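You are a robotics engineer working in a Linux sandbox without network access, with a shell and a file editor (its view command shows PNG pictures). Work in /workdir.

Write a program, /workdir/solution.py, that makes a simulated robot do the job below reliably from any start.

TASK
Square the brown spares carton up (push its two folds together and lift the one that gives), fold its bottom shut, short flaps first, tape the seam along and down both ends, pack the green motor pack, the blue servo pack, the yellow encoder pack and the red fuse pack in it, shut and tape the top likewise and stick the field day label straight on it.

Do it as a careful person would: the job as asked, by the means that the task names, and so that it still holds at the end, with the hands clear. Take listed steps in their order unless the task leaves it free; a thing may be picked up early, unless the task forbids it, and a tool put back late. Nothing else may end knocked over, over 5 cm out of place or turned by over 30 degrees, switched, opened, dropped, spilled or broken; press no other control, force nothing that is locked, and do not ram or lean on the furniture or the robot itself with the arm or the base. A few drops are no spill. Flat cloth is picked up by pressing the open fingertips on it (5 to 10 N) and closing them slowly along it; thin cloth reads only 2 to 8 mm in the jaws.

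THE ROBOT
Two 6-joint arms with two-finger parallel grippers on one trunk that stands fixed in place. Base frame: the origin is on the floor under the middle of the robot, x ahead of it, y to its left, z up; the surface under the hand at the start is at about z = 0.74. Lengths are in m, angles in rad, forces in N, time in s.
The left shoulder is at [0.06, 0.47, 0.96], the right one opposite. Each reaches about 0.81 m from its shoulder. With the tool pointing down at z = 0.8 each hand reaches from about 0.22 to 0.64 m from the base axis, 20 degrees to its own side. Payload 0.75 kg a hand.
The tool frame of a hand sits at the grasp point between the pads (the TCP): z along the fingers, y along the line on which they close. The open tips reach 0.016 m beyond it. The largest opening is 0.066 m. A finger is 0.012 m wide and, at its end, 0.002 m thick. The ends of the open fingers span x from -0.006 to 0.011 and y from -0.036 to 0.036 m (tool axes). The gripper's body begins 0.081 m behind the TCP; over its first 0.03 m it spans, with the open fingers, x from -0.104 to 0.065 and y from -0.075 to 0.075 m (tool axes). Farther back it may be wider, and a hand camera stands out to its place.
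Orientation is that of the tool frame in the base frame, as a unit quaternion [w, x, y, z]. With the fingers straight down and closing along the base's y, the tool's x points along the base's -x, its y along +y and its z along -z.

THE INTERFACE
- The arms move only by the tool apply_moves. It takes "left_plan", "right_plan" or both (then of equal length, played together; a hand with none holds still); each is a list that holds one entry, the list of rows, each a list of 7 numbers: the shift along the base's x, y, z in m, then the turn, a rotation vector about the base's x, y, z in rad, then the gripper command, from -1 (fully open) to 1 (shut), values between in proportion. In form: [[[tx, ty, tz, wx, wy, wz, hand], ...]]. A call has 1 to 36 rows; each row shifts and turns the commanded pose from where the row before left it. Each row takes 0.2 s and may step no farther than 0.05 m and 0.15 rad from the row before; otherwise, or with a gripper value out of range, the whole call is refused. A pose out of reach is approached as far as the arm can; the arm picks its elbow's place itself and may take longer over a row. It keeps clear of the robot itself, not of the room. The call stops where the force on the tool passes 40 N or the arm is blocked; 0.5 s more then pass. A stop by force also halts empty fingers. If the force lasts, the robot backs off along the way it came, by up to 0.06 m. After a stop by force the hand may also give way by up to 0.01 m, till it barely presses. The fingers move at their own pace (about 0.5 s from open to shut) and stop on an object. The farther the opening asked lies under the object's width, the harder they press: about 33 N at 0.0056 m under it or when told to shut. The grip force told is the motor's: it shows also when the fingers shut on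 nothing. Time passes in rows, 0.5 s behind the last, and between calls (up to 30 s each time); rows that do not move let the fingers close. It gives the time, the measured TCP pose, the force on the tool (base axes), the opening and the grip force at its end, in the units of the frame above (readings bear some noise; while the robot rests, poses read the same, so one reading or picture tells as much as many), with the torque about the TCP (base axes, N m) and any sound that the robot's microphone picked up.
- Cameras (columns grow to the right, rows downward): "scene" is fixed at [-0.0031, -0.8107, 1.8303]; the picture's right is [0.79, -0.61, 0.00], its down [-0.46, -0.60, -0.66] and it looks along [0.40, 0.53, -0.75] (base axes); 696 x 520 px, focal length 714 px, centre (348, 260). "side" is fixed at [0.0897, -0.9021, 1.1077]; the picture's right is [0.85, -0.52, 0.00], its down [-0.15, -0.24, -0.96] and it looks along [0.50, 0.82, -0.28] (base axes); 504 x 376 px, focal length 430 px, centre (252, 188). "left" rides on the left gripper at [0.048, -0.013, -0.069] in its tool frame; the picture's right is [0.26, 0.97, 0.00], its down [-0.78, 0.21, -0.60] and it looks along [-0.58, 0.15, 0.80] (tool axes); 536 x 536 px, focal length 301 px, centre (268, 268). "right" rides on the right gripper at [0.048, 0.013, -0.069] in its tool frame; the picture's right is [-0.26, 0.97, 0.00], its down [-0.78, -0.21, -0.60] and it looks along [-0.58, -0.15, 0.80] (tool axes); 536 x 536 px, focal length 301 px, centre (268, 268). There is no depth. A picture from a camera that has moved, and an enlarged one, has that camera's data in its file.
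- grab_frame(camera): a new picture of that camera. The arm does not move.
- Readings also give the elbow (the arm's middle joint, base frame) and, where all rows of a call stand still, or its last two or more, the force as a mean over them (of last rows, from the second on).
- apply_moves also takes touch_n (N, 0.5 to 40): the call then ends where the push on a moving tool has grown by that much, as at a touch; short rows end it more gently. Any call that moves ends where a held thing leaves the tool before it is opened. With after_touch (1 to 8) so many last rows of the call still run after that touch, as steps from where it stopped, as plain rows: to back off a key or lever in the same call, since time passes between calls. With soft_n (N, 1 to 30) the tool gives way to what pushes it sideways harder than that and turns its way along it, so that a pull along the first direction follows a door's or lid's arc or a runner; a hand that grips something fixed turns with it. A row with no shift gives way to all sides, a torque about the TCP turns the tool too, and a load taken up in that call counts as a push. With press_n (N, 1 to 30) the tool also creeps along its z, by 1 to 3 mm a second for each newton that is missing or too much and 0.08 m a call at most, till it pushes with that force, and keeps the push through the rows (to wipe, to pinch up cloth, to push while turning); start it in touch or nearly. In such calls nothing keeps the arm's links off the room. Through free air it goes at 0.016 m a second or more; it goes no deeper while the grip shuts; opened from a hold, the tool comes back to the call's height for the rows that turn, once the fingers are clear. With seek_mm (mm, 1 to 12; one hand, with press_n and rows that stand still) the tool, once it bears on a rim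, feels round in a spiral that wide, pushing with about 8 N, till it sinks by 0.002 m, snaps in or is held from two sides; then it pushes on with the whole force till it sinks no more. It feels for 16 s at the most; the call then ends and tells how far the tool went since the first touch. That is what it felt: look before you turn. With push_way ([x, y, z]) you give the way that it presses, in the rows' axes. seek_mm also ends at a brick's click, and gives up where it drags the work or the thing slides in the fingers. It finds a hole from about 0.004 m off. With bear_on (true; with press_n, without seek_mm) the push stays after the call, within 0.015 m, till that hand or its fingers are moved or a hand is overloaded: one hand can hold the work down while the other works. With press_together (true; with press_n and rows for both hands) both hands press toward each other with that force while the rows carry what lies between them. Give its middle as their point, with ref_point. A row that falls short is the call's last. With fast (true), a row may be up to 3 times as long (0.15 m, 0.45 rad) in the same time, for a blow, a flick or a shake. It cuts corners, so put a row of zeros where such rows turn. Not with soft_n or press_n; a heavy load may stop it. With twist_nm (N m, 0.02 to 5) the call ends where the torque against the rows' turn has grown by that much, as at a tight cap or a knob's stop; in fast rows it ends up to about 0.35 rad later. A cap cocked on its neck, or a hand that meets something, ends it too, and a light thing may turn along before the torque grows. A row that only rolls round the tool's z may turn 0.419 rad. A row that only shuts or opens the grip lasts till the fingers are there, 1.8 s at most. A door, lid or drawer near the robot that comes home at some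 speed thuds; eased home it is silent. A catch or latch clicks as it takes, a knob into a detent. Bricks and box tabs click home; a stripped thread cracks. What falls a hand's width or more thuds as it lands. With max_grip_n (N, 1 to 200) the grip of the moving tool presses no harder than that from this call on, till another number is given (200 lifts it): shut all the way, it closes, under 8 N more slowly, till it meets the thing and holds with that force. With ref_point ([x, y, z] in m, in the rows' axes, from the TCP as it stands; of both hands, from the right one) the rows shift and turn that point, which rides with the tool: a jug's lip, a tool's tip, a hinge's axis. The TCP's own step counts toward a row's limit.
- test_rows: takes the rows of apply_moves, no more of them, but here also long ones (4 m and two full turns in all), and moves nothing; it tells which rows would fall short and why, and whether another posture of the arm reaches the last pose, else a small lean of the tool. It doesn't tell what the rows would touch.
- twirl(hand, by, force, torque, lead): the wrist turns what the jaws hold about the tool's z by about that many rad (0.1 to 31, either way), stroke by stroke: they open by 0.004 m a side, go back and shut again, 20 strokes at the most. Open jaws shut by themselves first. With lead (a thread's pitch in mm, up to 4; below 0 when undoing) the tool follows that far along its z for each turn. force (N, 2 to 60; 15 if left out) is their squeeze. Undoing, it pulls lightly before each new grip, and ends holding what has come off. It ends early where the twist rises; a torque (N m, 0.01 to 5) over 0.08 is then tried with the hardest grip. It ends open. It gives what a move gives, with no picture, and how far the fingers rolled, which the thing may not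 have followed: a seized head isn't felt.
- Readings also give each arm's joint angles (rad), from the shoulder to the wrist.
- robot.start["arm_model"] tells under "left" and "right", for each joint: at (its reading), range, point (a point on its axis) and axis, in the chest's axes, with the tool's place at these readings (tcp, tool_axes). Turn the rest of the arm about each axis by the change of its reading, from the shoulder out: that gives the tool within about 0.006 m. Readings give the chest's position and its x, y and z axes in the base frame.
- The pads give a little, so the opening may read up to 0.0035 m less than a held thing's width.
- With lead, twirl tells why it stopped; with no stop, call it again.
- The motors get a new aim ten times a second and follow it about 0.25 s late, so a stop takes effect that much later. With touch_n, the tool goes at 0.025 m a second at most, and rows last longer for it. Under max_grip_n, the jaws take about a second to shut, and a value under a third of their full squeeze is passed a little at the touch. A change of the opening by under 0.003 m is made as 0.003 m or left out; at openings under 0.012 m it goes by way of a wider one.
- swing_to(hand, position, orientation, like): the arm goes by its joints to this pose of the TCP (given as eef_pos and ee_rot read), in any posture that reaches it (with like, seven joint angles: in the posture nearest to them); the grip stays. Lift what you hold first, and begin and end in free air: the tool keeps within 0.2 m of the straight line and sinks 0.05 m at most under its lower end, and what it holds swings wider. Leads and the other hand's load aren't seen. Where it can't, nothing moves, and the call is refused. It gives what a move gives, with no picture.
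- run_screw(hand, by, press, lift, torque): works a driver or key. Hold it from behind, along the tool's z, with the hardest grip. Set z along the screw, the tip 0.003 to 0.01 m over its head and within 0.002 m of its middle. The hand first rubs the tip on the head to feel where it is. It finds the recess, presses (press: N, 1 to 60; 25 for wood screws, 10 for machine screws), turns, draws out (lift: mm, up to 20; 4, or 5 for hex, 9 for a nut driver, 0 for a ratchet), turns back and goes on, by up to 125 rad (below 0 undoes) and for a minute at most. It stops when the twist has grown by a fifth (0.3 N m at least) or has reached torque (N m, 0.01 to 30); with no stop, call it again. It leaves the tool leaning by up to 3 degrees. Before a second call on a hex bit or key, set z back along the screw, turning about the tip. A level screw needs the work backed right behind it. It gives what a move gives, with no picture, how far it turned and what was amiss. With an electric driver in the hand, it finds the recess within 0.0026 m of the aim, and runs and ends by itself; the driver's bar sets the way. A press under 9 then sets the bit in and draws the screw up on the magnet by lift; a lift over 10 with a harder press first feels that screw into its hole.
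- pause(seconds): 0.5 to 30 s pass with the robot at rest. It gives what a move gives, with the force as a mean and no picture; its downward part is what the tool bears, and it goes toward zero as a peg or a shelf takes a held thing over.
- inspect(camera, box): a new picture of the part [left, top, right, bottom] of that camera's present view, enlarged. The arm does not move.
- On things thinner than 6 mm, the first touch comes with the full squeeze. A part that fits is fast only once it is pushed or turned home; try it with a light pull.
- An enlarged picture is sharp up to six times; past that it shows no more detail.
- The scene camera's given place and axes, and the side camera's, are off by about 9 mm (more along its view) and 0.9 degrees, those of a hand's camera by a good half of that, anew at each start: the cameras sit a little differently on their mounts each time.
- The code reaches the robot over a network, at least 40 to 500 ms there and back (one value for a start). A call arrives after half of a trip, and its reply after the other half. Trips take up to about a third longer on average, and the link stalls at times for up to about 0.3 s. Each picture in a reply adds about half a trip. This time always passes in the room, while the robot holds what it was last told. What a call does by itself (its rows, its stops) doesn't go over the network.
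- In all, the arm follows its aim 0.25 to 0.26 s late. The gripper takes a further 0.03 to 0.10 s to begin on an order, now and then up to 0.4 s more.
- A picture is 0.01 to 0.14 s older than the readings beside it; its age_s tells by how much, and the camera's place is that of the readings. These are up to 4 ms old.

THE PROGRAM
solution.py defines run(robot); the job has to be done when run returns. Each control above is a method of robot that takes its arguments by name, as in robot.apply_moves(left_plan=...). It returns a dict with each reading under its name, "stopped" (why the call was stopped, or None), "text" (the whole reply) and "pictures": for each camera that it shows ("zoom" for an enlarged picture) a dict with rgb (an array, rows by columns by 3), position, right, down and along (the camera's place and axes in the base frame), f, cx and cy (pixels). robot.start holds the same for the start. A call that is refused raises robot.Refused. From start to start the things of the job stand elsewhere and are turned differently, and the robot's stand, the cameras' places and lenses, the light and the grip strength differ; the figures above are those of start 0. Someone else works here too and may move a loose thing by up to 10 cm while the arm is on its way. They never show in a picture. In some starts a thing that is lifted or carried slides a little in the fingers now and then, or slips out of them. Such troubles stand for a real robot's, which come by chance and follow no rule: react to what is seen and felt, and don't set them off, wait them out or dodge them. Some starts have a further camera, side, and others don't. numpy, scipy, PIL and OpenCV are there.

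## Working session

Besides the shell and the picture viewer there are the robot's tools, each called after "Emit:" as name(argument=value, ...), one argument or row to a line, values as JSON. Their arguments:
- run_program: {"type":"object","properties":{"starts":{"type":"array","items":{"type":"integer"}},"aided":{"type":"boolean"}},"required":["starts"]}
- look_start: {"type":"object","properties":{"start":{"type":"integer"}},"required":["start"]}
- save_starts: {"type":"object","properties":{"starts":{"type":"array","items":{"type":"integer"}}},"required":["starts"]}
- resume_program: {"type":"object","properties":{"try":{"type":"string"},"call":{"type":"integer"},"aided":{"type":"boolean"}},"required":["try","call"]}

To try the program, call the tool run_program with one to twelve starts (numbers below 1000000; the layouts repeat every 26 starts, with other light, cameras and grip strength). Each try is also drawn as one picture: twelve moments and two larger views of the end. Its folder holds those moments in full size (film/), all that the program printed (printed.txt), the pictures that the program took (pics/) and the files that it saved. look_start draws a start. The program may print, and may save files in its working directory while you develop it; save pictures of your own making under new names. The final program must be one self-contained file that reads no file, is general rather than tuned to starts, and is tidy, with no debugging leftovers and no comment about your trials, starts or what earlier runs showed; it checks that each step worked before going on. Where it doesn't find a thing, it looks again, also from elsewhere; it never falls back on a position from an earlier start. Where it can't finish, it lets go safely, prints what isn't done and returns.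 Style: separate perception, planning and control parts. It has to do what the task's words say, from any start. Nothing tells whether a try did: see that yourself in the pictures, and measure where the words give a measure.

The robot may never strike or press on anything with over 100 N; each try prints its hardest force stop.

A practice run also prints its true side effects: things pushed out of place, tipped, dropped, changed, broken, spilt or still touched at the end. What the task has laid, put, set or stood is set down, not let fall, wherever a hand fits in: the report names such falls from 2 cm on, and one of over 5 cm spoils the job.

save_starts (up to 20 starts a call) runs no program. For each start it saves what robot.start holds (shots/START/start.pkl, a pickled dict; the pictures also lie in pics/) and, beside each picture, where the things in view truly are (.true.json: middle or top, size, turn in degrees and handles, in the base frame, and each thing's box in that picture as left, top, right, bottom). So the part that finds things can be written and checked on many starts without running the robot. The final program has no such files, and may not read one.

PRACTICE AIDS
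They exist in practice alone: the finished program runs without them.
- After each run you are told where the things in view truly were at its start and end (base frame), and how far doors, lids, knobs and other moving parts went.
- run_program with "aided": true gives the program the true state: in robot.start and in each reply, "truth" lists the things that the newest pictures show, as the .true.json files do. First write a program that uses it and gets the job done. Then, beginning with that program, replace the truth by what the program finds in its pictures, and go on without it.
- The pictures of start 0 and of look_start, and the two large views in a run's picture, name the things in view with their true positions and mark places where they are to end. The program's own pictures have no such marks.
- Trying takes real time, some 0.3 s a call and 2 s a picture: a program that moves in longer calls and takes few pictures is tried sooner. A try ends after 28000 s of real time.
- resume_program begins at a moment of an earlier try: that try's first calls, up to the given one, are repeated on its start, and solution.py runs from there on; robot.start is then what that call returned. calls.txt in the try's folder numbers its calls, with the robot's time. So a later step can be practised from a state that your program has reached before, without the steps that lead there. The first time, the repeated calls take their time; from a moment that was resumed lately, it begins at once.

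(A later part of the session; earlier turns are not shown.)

```bash
cd /workdir; cat src/f_plan.py
```

```text
# ======================================================================
# Planning: room, reach and places. A margin of 1 is ample; under 0 a move can't be made.
# ======================================================================

SAFE_LEVEL = TABLE + 0.32
STAND = Block.spanning(Pose(), (-0.3, 0.17), (-0.7, 0.7), (0, 0.83))

# Balls (x, y, z, radius) that cover a shut finger and the rest of a hand, in the tool frame.
FINGER_BALLS = np.array([(0.002, 0.001, 0.012, 0.004), (0, 0.005, -0.005, 0.008), (0, 0.01, -0.028, 0.015),
                         (0, 0.014, -0.055, 0.022)])
HAND_BALLS = np.array([(0, -0.055, -0.095, 0.022), (0, 0, -0.095, 0.03), (0, 0.055, -0.095, 0.022), (0, 0, -0.14, 0.04),
                       (0, 0, -0.2, 0.04), (0.05, 0, -0.08, 0.026), (-0.08, 0, -0.125, 0.03)])


def outline(*things):
    """Tiny balls all over things."""
    points = np.concatenate([block.surface() for thing in things for block in thing.blocks()])
    return np.column_stack([points, np.full(len(points), 0.001)])


def swept(balls, poses):
    return np.concatenate([np.column_stack([pose(balls[:, :3]), balls[:, 3]]) for pose in poses])


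def apart(balls, others):
    distances = np.linalg.norm(balls[:, None, :3] - others[None, :, :3], axis=2)
    return float((distances - balls[:, 3:] - others[:, 3]).min())


def distance_from(block, balls):
    """How far a block is from the nearest of the balls."""
    return float((block.distance(balls[:, :3]) - balls[:, 3]).min())


def choose(options, margins, purpose):
    """Of (cost, option) pairs, the option whose least margin is best for its cost."""
    best, choice = -math.inf, None
    for cost, option in sorted(options, key=lambda pair: pair[0]):
        least = 1.0
        if least - cost <= best:
            break
        for margin in margins(option):
            least = min(least, margin)
            if least <= max(0.0, best + cost):
                break
        else:
            best, choice = least - cost, option
    if choice is None:
        raise Trouble("there is no room or no reach to " + purpose)
    return choice


def places(xs, ys, yaws):
    """Frames on the table, on a grid given by (first, last, step) three times; the turn is in degrees."""
    ranges = [np.arange(first, last + step / 2, step) for first, last, step in (xs, ys, yaws)]
    return [flat_pose(x, y, TABLE, rad(yaw)) for x, y, yaw in itertools.product(*ranges)]


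def effort(a, b):
    """The cost of moving a thing between two frames."""
    return norm((b.p - a.p)[:2]) + 0.2 * abs(wrap(b.yaw - a.yaw))


Grasp = collections.namedtuple("Grasp", "side block grip gap")


class World:
    """What is known to stand where."""

    def __init__(self, edge, things, clutter_points):
        self.edge, self.things, self.clutter = edge, things, cKDTree(clutter_points)

    def but(self, name, thing):
        """The world as it would be with a thing elsewhere."""
        other = copy.copy(self)
        other.things = {**self.things, name: thing}
        return other

    def clearance(self, balls, without=()):
        points = balls[:, :3]
        distance = self.clutter.query(points, distance_upper_bound=0.12)[0] - 0.004
        blocks = [block for name, thing in self.things.items() if name not in without for block in thing.blocks()]
        for block in blocks + [STAND]:
            distance = np.minimum(distance, block.distance(points))
        return float((distance - balls[:, 3]).min())

    def room(self, balls, without=()):
        over_table = 1.0 if "table" in without else (balls[:, 2] - balls[:, 3] - TABLE).min() / 0.005
        return min(over_table, (self.clearance(balls, without) - 0.003) / 0.022)


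class Planner:
    def __init__(self, models, world):
        self.models, self.world = models, world

    def balls(self, side, poses, gap, held=None):
        """Balls that cover a hand, what it holds (balls in the tool frame) and its forearm, at all these poses."""
        model, finger = self.models[side], FINGER_BALLS + (0, gap / 2, 0, 0)
        hand = np.concatenate([finger, finger * (1, -1, 1, 1), HAND_BALLS] + ([] if held is None else [held]))
        wrists = np.array([pose.p - model.hand * pose.R[:, 2] for pose in poses])
        elbows = model.elbows(wrists)
        forearm = np.concatenate([wrists + k * (elbows - wrists) for k in (0.2, 0.4, 0.6, 0.8, 1.0)])
        return np.concatenate([swept(hand, poses), np.column_stack([forearm, np.full(len(forearm), 0.035)])])

    def margins(self, paths, gap, without=(), held=None):
        for side, path in paths.items():
            yield self.models[side].rate(path)[0]
        for side, path in paths.items():
            yield self.world.room(self.balls(side, along(path), gap, held), without)

    def route(self, side, here, goal, gap, held, others):
        """Joint angles to pass through on a clear way to a goal; others are the balls of the other arm."""
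        model = self.models[side]

        def raised(q):
            pose = model.chain(q)[0]
            for back in (0.02, 0.06, 0.1):
                shift = max(SAFE_LEVEL - pose.p[2], 0) * Z + back * unit((model.shoulder - pose.p) * (1, 1, 0))
                track = model.follow(along([pose, pose.shifted(shift)]), q)
                if track is not None and model.room(track) > 0.05 and (track[:, 4] * q[4]).min() > 0:
                    return track[-1]
            return q

        def clearance(track):
            balls = self.balls(side, [model.chain(q)[0] for q in track], gap, held)
            return min(self.world.clearance(balls), apart(balls, others) - 0.01, (balls[:, 2] - balls[:, 3]).min() - TABLE)

        def legs(stops):
            for a, b in zip([here] + stops, stops):
                wide = 0.05 if a[4] * b[4] < 0 else 0.0
                yield (clearance(np.linspace(a, b, 3 + int(np.abs(b - a).max() / 0.08))) - wide) / needed

        needed = max(0.004, min(0.03, 0.9 * clearance([here]), 0.9 * clearance([goal])))
        up, over, home = raised(here), raised(goal), model.solve(self.home(side))[0]
        return choose([(0.02 * len(stops), stops + [goal])
                       for stops in ([], [up], [over], [up, over], [up, home], [home, over], [up, home, over])],
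                      legs, "move the %s hand" % side)

    def home(self, side):
        return Pose((0.33, SIGN[side] * 0.36, SAFE_LEVEL), lean(vec(-1, SIGN[side] * 0.4, 0), 10))

    def watch(self, side, target, distance=0.38):
        """A pose from which a hand's camera sees a target well."""
        toward = bearing(self.models[side].shoulder - target)
        options = [(0.01 * abs(slant - 35) + 0.004 * abs(aside) + 2 * more,
                    watching(target, heading(toward + rad(aside)), distance + more, slant))
                   for slant in (15, 25, 35, 45, 55) for aside in (-30, 0, 30) for more in (0, 0.06, 0.15)]
        return choose(options, lambda pose: self.margins({side: [pose]}, MAX_GAP + 0.03), "look with the %s hand" % side)

    # ---- the flat carton

    def drag(self, start, goal):
        """Paths that take the flat carton to a goal: by the right hand alone where it needn't turn."""
        def paths(side, spots):
            shoulder = self.models[side].shoulder
            for spot in (vec(x, y, 0) for x, y in spots):
                ends = [start.middle(spot), goal.middle(spot)]
                reach = max(norm((end - shoulder)[:2]) for end in ends)
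                if reach < 0.66 and min(end[0] for end in ends) > self.world.edge + 0.02:
                    path = dragging(start, goal, spot, shoulder, float(np.interp(reach, (0.57, 0.63), (5, 16))))
                    yield spot, functools.cache(lambda path=path: min(
                        self.margins({side: path}, 0.03, ("carton", *PACKS)))), path

        if abs(wrap(goal.frame.yaw - start.frame.yaw)) < rad(4):
            options = [(norm(spot), ([margin], {"right": path}))
                       for spot, margin, path in paths("right", itertools.product((-0.06, 0, 0.06), repeat=2))]
        else:
            spots = list(itertools.product((-0.165, -0.11, 0, 0.11, 0.165), (-0.105, 0, 0.105)))
            options = [(3 * (0.4 - norm(a - b)), ([left_margin, right_margin], {"left": left, "right": right}))
                       for (a, left_margin, left), (b, right_margin, right)
                       in itertools.product(paths("left", spots), paths("right", spots))
                       if norm(a - b) > 0.24 and min(l.p[1] - r.p[1] for l, r in zip(left, right)) > 0.1]
        return choose(options, lambda option: (margin() for margin in option[0]), "drag the carton")[1]

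    def sliding_room(self, start, goal):
        balls = swept(outline(Sleeve.flat(0, 0, 0)) - (0, 0, TABLE, 0), along([start.middle, goal.middle], 0.02, 0.1))
        return self.world.room(balls, ("carton", "table", *PACKS))

    def squaring_margins(self, frame):
        yield (frame.p[0] - self.world.edge - 0.075) / 0.03
        yield from self.margins(squaring(frame), 0, ("carton", "table", *PACKS))
        leaning = Sleeve(frame * Pose(-0.02 * X), rad(135))
        yield self.world.room(outline(Sleeve(frame), leaning), ("carton", "table", *PACKS))

    def squaring_place(self, flat):
        options = [(1.5 * effort(flat.middle, place), Sleeve.flat(*place.p[:2], place.yaw))
                   for place in places((0.34, 0.5, 0.02), (-0.32, -0.14, 0.02), (-100, -60, 5))]
        straight = [(cost - 0.1, Sleeve.flat(*option.middle.p[:2], flat.frame.yaw)) for cost, option in options
                    if abs(wrap(option.frame.yaw - flat.frame.yaw)) < rad(2.5)]
        return choose([(-0.3, flat)] + straight + options, lambda option: self.squaring_margins(option.frame),
                      "square the carton")

    def way(self, flat, goal):
        """The places through which the flat carton is dragged to a goal, turning it a part of the way at a time."""
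        angle = wrap(goal.frame.yaw - flat.frame.yaw)
        turns = math.ceil((abs(angle) - rad(4)) / rad(35))
        spots = [tuple(place.p[:2]) for place in places((0.32, 0.5, 0.02), (-0.32, -0.12, 0.02), (0, 0, 1))]
        first, last = (0, *flat.middle.p[:2]), (turns, *goal.middle.p[:2])

        @functools.cache
        def at(stop):
            lying = Sleeve.flat(*stop[1:], flat.frame.yaw + angle * stop[0] / max(turns, 1))
            return lying, min(1.0, (stop[1] - self.world.edge - 0.07) / 0.03, self.sliding_room(lying, lying))

        queue, reached = [(0.0, [first])], set()
        while queue:
            cost, stops = heapq.heappop(queue)
            stop = stops[-1]
            if stop in reached:
                continue
            if len(stops) > 1:
                (before, had), (lying, has) = at(stops[-2]), at(stop)
                if self.sliding_room(before, lying) < min(had, has, 0.3) - 0.1 or not self.can(self.drag, before, lying):
                    continue
            if stop == last:
                return [at(stop)[0] for stop in stops[1:]]
            reached.add(stop)
            onward = [(stop[0] + 1, *spot) for spot in spots + [last[1:]] if math.dist(spot, stop[1:]) < 0.07]
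            for step in [last] if stop[0] == turns else onward + [(0, *spot) for spot in spots if stop == first]:
                if step == last or at(step)[1] > 0.1:
                    heapq.heappush(queue, (cost + 0.25 - 0.1 * at(step)[1] + math.dist(step[1:], stop[1:]), stops + [step]))
        raise Trouble("there is no room to turn the flat carton")

    @staticmethod
    def can(plan, *arguments):
        try:
            plan(*arguments)
        except Trouble:
            return False
        return True

    # ---- the carton between both hands

    def carry(self, start, goal, rolls, without=()):
        """Both hands' paths between two axes of the carton, with one of these rolls."""
        def best(roll):
            chosen = {side: choose([(0.1 * (first % 180 != 0), carrying(side, start, goal, first, roll))
                                    for first in (-20, 0, 20, 160, 180, 200)],
                                   lambda path: self.margins({side: path}, 0.045, ("carton", *without)), "carry the carton")
                      for side in SIDES}
            return min(self.margins(chosen, 0.045, ("carton", *without))), chosen

        options = [(0.0, best(roll)) for roll in rolls if self.can(best, roll)]
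        return choose(options, lambda option: option[:1], "carry the carton")

    def flap_moves(self, move, carton):
        """The three parts of a move on two flaps, each as both hands' paths."""
        parts = [choose([(0.03 * abs(more), move(carton, side, more)) for more in (0, 4, -7, -14)],
                        lambda parts: [self.models[side].rate(sum(parts, []))[0]], "fold a flap") for side in SIDES]
        return [dict(zip(SIDES, part)) for part in zip(*parts)]

    def work_moves(self, carton):
        """All that the hands do at the standing carton: paths, the jaws' gap and what is held."""
        yield {"left": holding_flaps(carton) + holding_aside(carton)}, MAX_GAP, None
        yield {"right": sum(taping(carton, GUN_GRIP), [])}, 0.02, swept(outline(Gun(Pose())), [GUN_GRIP.inv()])
        moves = [(folding_short, carton), (folding_long, carton.folded(0, 0, *[0 if carton.inverted else -60] * 2))]
        for move, state in moves + [(spreading, carton)] * (not carton.inverted):
            parts = self.flap_moves(move, state)
            yield {side: sum((part[side] for part in parts), []) for side in SIDES}, 0.02, None
        for name in [] if carton.inverted else PACKS:
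            yield {"right": descent(stowed(carton, name, PACKS)[0] * pack_grip(PACKS[name]), 0.2)}, MAX_GAP, None

    def work_margins(self, frame, ends=(True, False)):
        without = ("carton", "gun", *PACKS)
        yield (Carton(frame, False, (0, 0, 0, 0)).pieces()[0][:, 0].min() - self.world.edge + 0.02) / 0.03
        yield self.world.room(outline(Carton(frame, False, np.radians((0, 0, -108, -108)))), ("carton", "table", *PACKS))
        try:
            for inverted in ends:
                for paths, gap, held in self.work_moves(Carton(frame, inverted, (0, 0, 0, 0))):
                    yield from self.margins(paths, gap, without, held)
        except Trouble:
            yield -1.0

    def work_place(self):
        usual = flat_pose(0.42, -0.18, TABLE, rad(30))
        return choose([(effort(usual, place), place) for place in places((0.34, 0.48, 0.01), (-0.24, -0.12, 0.02),
                                                                        (10, 40, 5))],
                      self.work_margins, "work on the carton")

    def traffic(self, way, work):
        """Low balls that cover what the carton and the hands sweep through in the whole job."""
        lying = way[-1]
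        upright = Carton(work, False, np.radians((0, 0, -108, -108)))
        moves = [(self.drag(a, b), 0.03, None) for a, b in zip(way, way[1:])] + [(squaring(lying.frame), 0, None)]
        moves += [*self.work_moves(Carton(work, True, (0, 0, 0, 0))), *self.work_moves(upright.folded(0, 0, 0, 0))]
        for axis in [clamp_axis(upright)] + [clamp_axis(Sleeve(lying.frame * Pose(x * X), rad(90))) for x in (0, -0.04)]:
            moves.append(({side: [fork(side, axis, roll, 0.03) for roll in (0, 180)] for side in SIDES}, 0.045, None))
        balls = np.concatenate(
            [self.balls(side, along(path), gap, held) for paths, gap, held in moves for side, path in paths.items()]
            + [swept(outline(Sleeve.flat(0, 0, 0)) - (0, 0, TABLE, 0), along([flat.middle for flat in way], 0.02, 0.1)),
               outline(upright, *(Sleeve(lying.frame * Pose(x * X), rad(135)) for x in (0, -0.04)))])
        return balls[balls[:, 2] - balls[:, 3] < TABLE + 0.07]

    # ---- the packs

    def grasp_margins(self, name, grasp):
        return self.margins({grasp.side: descent(grasp.block.pose * grasp.grip)}, grasp.gap, (name,))

    def grasp(self, name, side, block, stowing=False):
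        """The best way for a hand to take a pack; one that it is to put into the carton it has to hold straight."""
        tilts = itertools.product((8, 0, 16), (0,)) if stowing else itertools.product((8, 0, 16, 24, 32), (0, 10, -10, 20, -20))
        options = [(0.012 * abs(tilt - 8) + 0.03 * abs(sideways) + 20 * (0.026 - play + spun.size[1] - min(block.size[:2])),
                    Grasp(side, spun, pack_grip(spun.size, tilt, sideways), min(spun.size[1] + play, MAX_GAP)))
                   for tilt, sideways in tilts for spun in map(block.spun, range(4)) for play in (0.026, 0.018, 0.011)
                   if spun.size[1] < (min(block.size[:2]) + 0.001 if stowing else 0.056)]
        return choose(options, lambda grasp: self.grasp_margins(name, grasp), "take the %s pack" % name)

    def spot(self, name, grasp, suits, costs):
        """Where a grasped pack is best put down: a free place that suits."""
        shoulder = self.models[grasp.side].shoulder

        def margins(block):
            yield (block.corners()[:, 0].min() - self.world.edge) / 0.02
            yield (self.world.clearance(outline(block), (name,)) - 0.01) / 0.035
            yield from suits(block)
            yield from self.grasp_margins(name, grasp._replace(block=block))

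        return choose([(costs(place.p) + 0.002 * abs(aside),
                        standing_on(TABLE, grasp.block.size, *place.p[:2], bearing(shoulder - place.p) + rad(aside)))
                       for place in places((0.28, 0.58, 0.02), (-0.12, 0.46, 0.02), (0, 0, 1))
                       for aside in (0, 45, -45, 90, -90)], margins, "put the %s pack down" % name)

    def handing_over(self, name, side):
        """A grasp and a place by which a hand brings a pack into the other hand's reach."""
        grasp, taker = self.grasp(name, side, self.world.things[name]), OTHER[side]

        def suits(block):
            yield (0.64 - norm((block.pose.p - self.models[taker].shoulder)[:2])) / 0.04
            yield max(min(self.grasp_margins(name, Grasp(taker, spun, pack_grip(spun.size), MAX_GAP)))
                      for spun in map(block.spun, range(4)) if spun.size[1] <= spun.size[0])

        return grasp, self.spot(name, grasp, suits, lambda point: norm(point[:2] - (0.36, 0.02)))

    def parking(self, name, traffic):
        """A grasp and a place that bring a pack out of the traffic, or into the left hand's reach for that."""
        block = self.world.things[name]
        if not self.can(self.grasp, name, "left", block):
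            return self.handing_over(name, "right")
        grasp = self.grasp(name, "left", block)
        return grasp, self.spot(name, grasp, lambda spot: [(distance_from(spot, traffic) - 0.015) / 0.02],
                                lambda point: 1.5 * norm(point[:2] - block.pose.p[:2]))

    # ---- the label

    def labelling(self):
        """The hand that takes the label, its grip as flip and skew, the label's place and the other hand's lean."""
        carton, label = self.world.things["carton"], self.world.things["feeder"].frame

        def margins(option):
            side, flip, skew, place, tilt = option
            yield from self.margins({side: sum(peeling(label, label_grip(20, flip, skew)), [])}, 0.03, ("feeder",))
            yield from self.margins({side: sum(laying(place, flip, skew), [])}, 0.01, ("carton",))
            yield from self.margins({OTHER[side]: dabbing(place, 0.031, tilt) + dabbing(place, -0.033, tilt)}, 0.03, ("carton",))

        option = choose([(0.02 * abs(skew) + 0.005 * (tilt - 25),
                          (side, flip, skew, carton.frame * flat_pose(-0.032, 0, carton.top, -SIGN[side] * math.pi / 2), tilt))
                         for side in SIDES for flip in (1, -1) for skew in (0, 15, -15) for tilt in (25, 40, 55)],
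                        margins, "take the label and stick it on")
        return min(margins(option)) - 0.02 * abs(option[2]), option

    def labelling_place(self):
        """Where the shut carton has to stand for the label to be taken and stuck on."""
        carton = self.world.things["carton"]

        def margins(moved):
            if moved is not carton:
                yield (moved.pieces()[0][:, 0].min() - self.world.edge + 0.01) / 0.03
                frames = along([carton.frame, moved.frame])
                yield self.world.room(outline(*map(carton.moved, frames)), ("carton", "table")) + 0.2
            planner = Planner(self.models, self.world.but("carton", moved))
            yield planner.labelling()[0] if self.can(planner.labelling) else -1.0
            if moved is not carton:
                move = clamp_axis(carton), clamp_axis(moved), (0,)
                yield self.carry(*move)[0] if self.can(self.carry, *move) else -1.0

        return choose([(-0.5, carton)] + [(effort(carton.frame, place), carton.moved(place)) for place in
                                          places((0.33, 0.45, 0.03), (-0.34, 0.18, 0.04), (-15, 45, 15))],
                      margins, "take the label and stick it on")
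```

```bash
cd /workdir; cat src/g_rig.py; cat src/y_dev.py; cat lib.py; cat t15.py
```

```text
# ======================================================================
# Control: moving the arms
# ======================================================================

ROW_TIME = 0.2


class Arm:
    """One arm: turns true tool poses into commands that make up for its offsets, sag and friction."""

    def __init__(self, side, start):
        self.side = side
        self.model = ArmModel(start["arm_model"][side], np.array(start["chest position"], float))
        self.offsets = np.zeros(6)  # true joint angles less the readings
        self.jaws = -1.0
        self.weight, self.balance = 0.0, np.zeros(3)  # of what it holds, in the tool frame
        self.update(start)
        self.hold()

    def update(self, reply):
        w, x, y, z = reply[self.side + "_ee_rot"]
        self.reported = Pose(reply[self.side + "_eef_pos"], Rotation.from_quat([x, y, z, w]).as_matrix())
        self.read = np.array(reply[self.side + "_joint angles"], float)[self.model.used]
        self.force = np.array(reply[self.side + "_ft_force"], float)
        self.gap = float(reply[self.side + "_finger_gap"])

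    @property
    def q(self):
        return self.read + self.offsets

    @property
    def pose(self):
        return self.model.chain(self.q)[0]

    def hold(self):
        """Take over the robot's own state after a stop: it aims at where it stands."""
        self.aim, self.sent, self.wanted = self.pose, self.reported, self.read
        self.lead, self.trim = np.zeros(6), np.zeros(6)

    def track(self, poses):
        track = self.model.follow(poses, self.q)
        if track is None or min(self.model.room(q - self.offsets) for q in track) < 0.01:
            raise Trouble("a move of the %s arm is out of reach" % self.side)
        return track

    def row(self, pose, q):
        load = pose.pushing(Z * self.weight, pose(self.balance)).load
        wanted = q - self.offsets + self.model.give(q, load) + self.trim
        self.lead = np.clip(self.lead + 10 * (wanted - self.wanted), -JOINT_FRICTION, JOINT_FRICTION)
        command = self.model.chain(wanted + self.lead)[0]
        step = np.r_[command.p - self.sent.p, to_rotvec(command.R @ self.sent.R.T)]
        step[:3] *= min(1.0, 0.0495 / max(norm(step[:3]), 1e-9))
        step[3:] *= min(1.0, 0.149 / max(norm(step[3:]), 1e-9))
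        self.sent = Pose(self.sent.p + step[:3], from_rotvec(step[3:]) @ self.sent.R)
        self.aim, self.wanted = pose, wanted
        return [float(v) for v in step] + [self.jaws]

    @property
    def aimed(self):
        return self.track([self.aim])[0]


class Rig:
    """Both arms. Goals are true tool poses, given as {side: pose or list of poses}."""

    def __init__(self, robot):
        self.robot = robot
        self.arms = {s: Arm(s, robot.start) for s in SIDES}
        self.heard = []

    def __getitem__(self, side):
        return self.arms[side]

    def note(self, reply):
        self.heard += [line for line in reply["text"].splitlines() if line.startswith("heard")]
        for arm in self.arms.values():
            arm.update(reply)
        return reply

    def jump(self, side, q):
        """Let the robot go to these joint angles by its own way; its aim is known from then on."""
        arm = self[side]
        pose = arm.model.chain(q - arm.offsets)[0]
        x, y, z, w = Rotation.from_matrix(pose.R).as_quat()
        like = np.zeros(7)
        like[arm.model.used] = q - arm.offsets
        reply = self.note(self.robot.swing_to(hand=side, position=pose.p.tolist(), orientation=[w, x, y, z],
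                                              like=like.tolist()))
        arm.hold()
        if reply["stopped"]:
            raise Trouble(reply["stopped"])
        arm.aim, arm.sent, arm.wanted = arm.model.chain(q)[0], pose, q - arm.offsets

    def take_over(self, side):
        self.jump(side, self[side].q)

    def play(self, paths):
        """Send each hand's poses, one a row."""
        tracks = {s: list(zip(poses, self[s].track(poses))) for s, poses in paths.items()}
        for first in range(0, max(len(t) for t in tracks.values()), 36):
            plans = {s + "_plan": [[self[s].row(*step) for step in t[first:first + 36]]] for s, t in tracks.items()}
            reply = self.note(self.robot.apply_moves(**plans))
            if reply["stopped"]:
                for side in tracks:
                    self[side].hold()
                raise Trouble(reply["stopped"])

    def go(self, paths, speed=0.15, spin=0.6):
        """Move through waypoints along straight lines; the hands reach their n-th waypoints together."""
        paths = {s: [self[s].aim] + (p if isinstance(p, list) else [p]) for s, p in paths.items()}
        legs = max(len(p) for p in paths.values()) - 1
        paths = {s: p + [p[-1]] * (legs + 1 - len(p)) for s, p in paths.items()}
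        steps = {s: [] for s in paths}
        for i in range(legs):
            seconds = 0.0
            for s, p in paths.items():
                distance, angle = p[i].gap(p[i + 1])
                seconds = max(seconds, distance / speed, angle / spin, norm(p[i + 1].load - p[i].load) / 20)
                if distance > 0.05:
                    self[s].trim = np.zeros(6)
            rows = max(1, math.ceil(seconds / ROW_TIME - 1e-6))
            for s, p in paths.items():
                steps[s] += [p[i].toward(p[i + 1], k / rows) for k in range(1, rows + 1)]
        self.play(steps)

    def set_jaws(self, side, gap):
        jaws = float(np.clip(1 - 2 * gap / MAX_GAP, -1, 1))
        if jaws != self[side].jaws:
            self[side].jaws = jaws
            self.play({side: [self[side].aim]})

    def settle(self, sides, tolerance=0.0015, tries=2):
        """In free air, bring the hands onto their aims by making up for what the joints still miss."""
        for _ in range(tries):
            late = [self[s] for s in sides if self[s].pose.gap(self[s].aim)[0] > tolerance]
            for arm in late:
                arm.trim = arm.trim + np.clip(arm.aimed - arm.q, -0.03, 0.03)
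            if late:
                self.play({arm.side: [arm.aim] for arm in late})

    def swing(self, goals, speed=0.22, spin=0.7):
        """Go to joint angles. A wrist that has to bend the other way is left to the robot's own planner."""
        starts, rows = {}, 0
        for side, goal in goals.items():
            arm = self[side]
            arm.trim = np.zeros(6)
            if arm.aimed[4] * goal[4] < 0:
                self.jump(side, goal)
            starts[side] = arm.aimed
            probe = [arm.model.chain(q)[0] for q in np.linspace(starts[side], goal, 13)]
            seconds = 12 * max(max(np.divide(a.gap(b), (speed, spin))) for a, b in zip(probe, probe[1:]))
            rows = max(rows, math.ceil(seconds / ROW_TIME - 0.01))
        if rows:
            self.play({s: [self[s].model.chain(q)[0] for q in np.linspace(starts[s], goals[s], rows + 1)[1:]] for s in goals})

    def pause(self, seconds):
        self.note(self.robot.pause(seconds=seconds))


class Eyes:
    """Takes pictures and places them with the calibration."""

    def __init__(self, robot, rig):
        self.robot, self.rig = robot, rig
        self.calibration = Calibration({side: rig[side].model for side in SIDES})
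        self.gains = {}

    def view(self, camera):
        return View(self.robot.grab_frame(camera=camera)["pictures"][camera], camera, self.rig.arms.get(camera))

    def read(self, view):
        return Sight(self.calibration.place(view), self.gains[view.camera])

    def sight(self, camera):
        return self.read(self.view(camera))

    def calibrate(self, views):
        if self.calibration.fit(views) > 0.003:
            raise Trouble("the pictures don't agree well enough to calibrate the arms")
        for camera in Calibration.CAMERAS:
            self.gains[camera] = white_balance([view for view in views if view.camera == camera])
        for side in SIDES:
            self.rig[side].offsets = self.calibration.offsets(side)
            self.rig.take_over(side)
        return [self.read(view) for view in views]


# ---------------------------------------------------------------- development helpers
import pickle, json, os, glob, io, time, traceback
np.set_printoptions(precision=3, suppress=True, linewidth=170)
_G = globals()


class _P(pickle.Pickler):
    def persistent_id(self, o):
        if isinstance(o, type) and _G.get(o.__name__) is o and o.__module__ == Pose.__module__: return o.__name__
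        if isinstance(o, Tap): return '@robot'


def dumps(o):
    b = io.BytesIO(); _P(b).dump(o); return b.getvalue()


def loads(b, robot=None):
    class U(pickle.Unpickler):
        def persistent_load(self, k): return robot if k == '@robot' else _G[k]
    return U(io.BytesIO(b)).load()


class Tap:
    """Wraps the robot; logs every call and keeps the newest truth."""
    def __init__(self, robot):
        self._r = robot; self.start = robot.start; self.Refused = robot.Refused
        self.truth = {}; self.n = 0; self.k = 0; self.job = None; self.last = robot.start; self.log = open('log.txt', 'w')
        self._take(robot.start)
    def _take(self, r):
        self.fresh = set()
        for t in r.get('truth') or []:
            k = t['name'].replace('brown spares ', ''); self.truth[k] = t; self.fresh.add(k)
        if 'left_eef_pos' in r: self.last = r
    def say(self, *a):
        self.log.write('# ' + ' '.join(str(x) for x in a) + '\n'); self.log.flush()
    def __getattr__(self, name):
        f = getattr(self._r, name)
        def call(**k):
            try: r = f(**k)
            except self.Refused as e:
                self.say('REFUSED', name, e); raise
            self.n += 1; self._take(r)
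            o = {a: b for a, b in k.items() if not a.endswith('_plan') and a not in ('position', 'orientation', 'like')}
            n = [(a[0], len(b[0])) for a, b in k.items() if a.endswith('_plan')]
            who = [f.name for f in traceback.extract_stack()[:-1] if f.name not in ('play', 'go', 'run', '<module>', 'call', 'wrapped')][-3:]
            s = '%d %s %s%s t=%s %s' % (self.n, name[:5], n or '', o or '', self.last.get('time_s'), '/'.join(who))
            if r.get('stopped'): s += ' STOP=' + str(r['stopped'])
            if 'left_eef_pos' in r and name != 'grab_frame':
                for h in SIDES:
                    if self.job and (h + '_plan' in k or k.get('hand') == h or name == 'pause'):
                        a = self.job.rig[h]; q = np.array(r[h + '_joint angles'])[a.model.used] + a.offsets; m = a.model.chain(q)[0]
                        s += ' |%s p%s e%s f%s g%.0f' % (h[0], m.p, ((m.p - a.aim.p) * 1000).round().astype(int), np.round(r[h + '_ft_force']).astype(int), 1000 * r[h + '_finger_gap'])
                extra = [l for l in r['text'].split('\n') if l.startswith('heard')]
                if extra: s += ' || ' + '; '.join(extra)[:200]
            self.log.write(s + '\n'); self.log.flush()
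            return r
        return call


def snap(tap, name, cam='scene', centre=None, size=0.5):
    """Saves a picture, enlarged about a point if one is given."""
    if centre is None:
        p = tap.grab_frame(camera=cam)['pictures'][cam]
    else:
        c = tap.cams[cam]; d = np.array(centre) - c['position']; z = d @ c['along']
        u, v = c['cx'] + c['f'] * (d @ c['right']) / z, c['cy'] + c['f'] * (d @ c['down']) / z
        W, H = 2 * c['cx'], 2 * c['cy']; w = min(W, c['f'] * size / z) / 2; h = w * H / W
        u = min(max(u, w), W - w); v = min(max(v, h), H - h)
        p = tap.inspect(camera=cam, box=[int(u - w), int(v - h), int(u + w), int(v + h)])['pictures']['zoom']
    im = np.ascontiguousarray(p['rgb'][..., ::-1]); im = (255 * (im / 255.) ** 0.75).astype(np.uint8)
    cv2.putText(im, name, (5, 20), 0, 0.7, (0, 255, 255), 2)
    cv2.imwrite('s_%03d_%s.png' % (tap.n, name), im)
    return p


fp = lambda F: '(%.3f %.3f %.1f)' % (*F.p[:2], math.degrees(F.yaw))


def describe(t):
    if isinstance(t, Sleeve): return 'sleeve%s %.0f' % (fp(t.frame), math.degrees(t.angle))
    if isinstance(t, Carton): return 'carton%s %s %s' % (fp(t.frame), 'inv' if t.inverted else 'up', np.degrees(t.flaps).round())
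    if isinstance(t, Block): return 'block%s h%.3f' % (fp(t.pose), t.size[2])
    return 'None' if t is None else fp(t.frame)


def true_carton(tap):
    T = tap.truth; s = ''
    if 'carton inside' in tap.fresh: s += ' in %s y%s t%s' % (T['carton inside']['top'], T['carton inside']['yaw'], T['carton inside'].get('tilt'))
    for k in sorted(T):
        if 'now' in T[k] and k in tap.fresh: s += ' %s=%d' % (''.join(w[0] for w in k.split()[1:3]), T[k]['now'])
    return s


def dev_run(robot, until=None, hook=None):
    tap = Tap(robot); st = os.getcwd().split('start')[-1].split('_')[0]; first = 0
    if robot.start.get('time_s', 0) > 1:
        t = robot.start['time_s']
        fn = min(sorted(glob.glob('/workdir/runs/*_start%s*/state_*.pkl' % st), reverse=True), key=lambda f: round(abs(float(f[:-4].split('_')[-1]) - t), 1))
        first, job, tap.cams, tap.n, truth = loads(open(fn, 'rb').read(), tap); tap.truth = {**truth, **tap.truth}; print('from', fn[14:], t)
        job.rig.note(robot.start)
    else:
        tap.cams = {c: {k: v for k, v in p.items() if k != 'rgb'} for c, p in robot.start['pictures'].items()}; job = Job(tap)
    tap.job = job; _G['TAP'] = tap

    def logged(name):
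        f = _G[name]
        def wrapped(sights, *a):
            t0 = time.process_time(); r = f(sights, *a)
            tap.say(name, a[0] if a and isinstance(a[0], str) else '', describe(r) if not isinstance(r, Pose) else (r.p, np.degrees(to_rotvec(r.R))), '%.1fs' % (time.process_time() - t0),
                    ('TRUE' + true_carton(tap)) if 'carton' in name or 'sleeve' in name else '')
            if len(sights) < 8: open('f_%03d_%s.pkl' % (tap.n, name), 'wb').write(dumps(([(s.view, job.eyes.gains[s.view.camera]) for s in sights], a, r)))
            return r
        _G[name] = wrapped
    for name in [n for n in _G if n.startswith('find_')]: logged(name)
    init = Trouble.__init__
    def trouble(self, *a):
        Exception.__init__(self, *a)
        if 'choose' not in [f.name for f in traceback.extract_stack()[-2:]]: tap.say('TROUBLE', *a)
    Trouble.__init__ = trouble
    if hook: hook(job, tap)
    steps = job.steps()
    for i, (words, step) in enumerate(steps):
        if i < first: continue
        if i > first or first == 0:
            job.rig.pause(0.5)
            open('state_%02d_%d_%s.pkl' % (i, tap.n, tap.last['time_s']), 'wb').write(dumps((i, job, tap.cams, tap.n, tap.truth)))
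        if i == until: print('until', tap.n, tap.last['time_s']); return job
        tap.say('STEP', i, words)
        if not job.attempt(words, step): print('FAILED at', i, tap.n); return job
    print('done', tap.n, tap.last['time_s'])
    return job
import glob,re
for f in sorted(glob.glob('/workdir/src/[a-y]_*.py')): exec(open(f).read())
def gridded(im,hx,hy,step,every=0.01,c=(0,0)):
    im=im.copy()
    for x in np.arange(math.ceil((c[0]-hx)/every)*every,c[0]+hx,every):
        u=int(round((x-c[0]+hx)/step)); cv2.line(im,(u,0),(u,8),(255,255,0),1); cv2.putText(im,'%d'%round(x*1000),(u-10,20),0,0.33,(255,255,0))
        for y in np.arange(math.ceil((c[1]-hy)/every)*every,c[1]+hy,every):
            v=int(round((hy-y+c[1])/step)); im[max(v-1,0):v+1,max(u-1,0):u+1]=(255,255,0); cv2.putText(im,'%d'%round(y*1000),(0,v+3),0,0.33,(255,255,0))
    return im
def out(ims,fn='/workdir/v/a.png',cols=None):
    H=max(i.shape[0] for i in ims); W=max(i.shape[1] for i in ims); cols=cols or len(ims)
    ims=[np.pad(i if i.ndim==3 else np.dstack([i]*3),((0,H-i.shape[0]),(0,W-i.shape[1]),(0,0))) for i in ims]; ims+=[ims[0]*0]*(-len(ims)%cols)
    cv2.imwrite(fn,np.vstack([np.hstack(ims[k:k+cols]) for k in range(0,len(ims),cols)])[...,::-1])
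def truth(st):
    T={}
    for f in glob.glob('/workdir/shots/%d/pics/*.true.json'%st):
        for t in json.load(open(f))['things']: T[t['name'].replace('brown spares ','')]=t
    return T
def start(st): return pickle.load(open('/workdir/shots/%d/start.pkl'%st,'rb'))
SH=vec(0.006,0,0)
SIZE={'green motor pack':PACKS['green'],'blue servo pack':PACKS['blue'],'yellow encoder pack':PACKS['yellow'],'red fuse pack':PACKS['red']}
from types import SimpleNamespace as NS
SV=[0,2,3,5,8,9,11,12,13,17,20,24]
def survey(st,cal=True):
    S=pickle.load(open('/workdir/runs/056_start%d/shots.pkl'%st,'rb')); s=start(st)
    V=[View(x['pic'],x['camera'],NS(read=x['read'],reported=Pose(*x['reported']),gap=0.066) if x['read'] is not None else None) for x in S]
    C=Calibration({h:Arm(h,s).model for h in SIDES})
    if cal:
        C.errors=pickle.load(open('/workdir/cal/e%d.pkl'%st,'rb'))
        for v in V: C.place(v)
    return V,C
def flat_truth(st):
    T=truth(st)['carton inside']; y=rad(T['yaw']); R=turn(Z,y)
    return Pose(vec(T['top'][0],T['top'][1],0.74)+R@vec(0.075,0.045,0)+SH,R)
def pack_truth(st,n):
    t=truth(st).get(n)
    return None if t is None else flat_pose(*t['centre'],rad(t['yaw'])).shifted(SH)
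def vis(v,P):
    u=v.project(P); ok=(u>2).all(-1)&(u<np.array(v.rgb.shape[1::-1])-3).all(-1)&(v.pose.inv()(P)[...,2]>0.02); ui=u[ok].round().astype(int); ok2=v.clear[ui[:,1],ui[:,0]]>0
    return v.rgb[ui[ok2,1],ui[ok2,0]].astype(float)

def sights(st):
    V,C=survey(st); g={c:white_balance([v for v in V if v.camera==c]) for c in C.CAMERAS}
    return [Sight(v,g[v.camera]) for v in V]
def draw(im,v,pieces,col=(255,0,255)):
    for p in pieces:
        if (v.pose.inv()(p)[:,2]>0.01).all(): cv2.polylines(im,[cv2.convexHull((v.project(p)*16).astype(np.int32))],True,col,1,cv2.LINE_AA,4)
    return im
exec(open('lib.py').read())
import time,sys
def planner(st):
    s=start(st); return Planner({h:Arm(h,s).model for h in SIDES},World(*pickle.load(open('cal/w%d.pkl'%st,'rb'))))
fp=lambda F:'(%.2f %.2f %d)'%(*F.p[:2],round(math.degrees(F.yaw)))
if __name__=='__main__':
  for st in ([int(a) for a in sys.argv[1:]] or SV):
    P=planner(st); t=time.time(); o='%d e%.2f '%(st,P.world.edge)
    try:
        W=P.work_place(); m=list(P.work_margins(W)); o+='W%s %.2f@%d %.0fs '%(fp(W),min(m),np.argmin(m),time.time()-t); t=time.time()
        f=P.world.things['carton']; g=P.squaring_place(f); m=list(P.squaring_margins(g.frame)); way=P.way(f,g); o+=fp(f.middle)+'>'+''.join(fp(w.middle) for w in way)+' %.2f@%d %.0fs'%(min(m),np.argmin(m),time.time()-t)
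    except Trouble as e: o+=str(e)
    print(o,flush=True)
```

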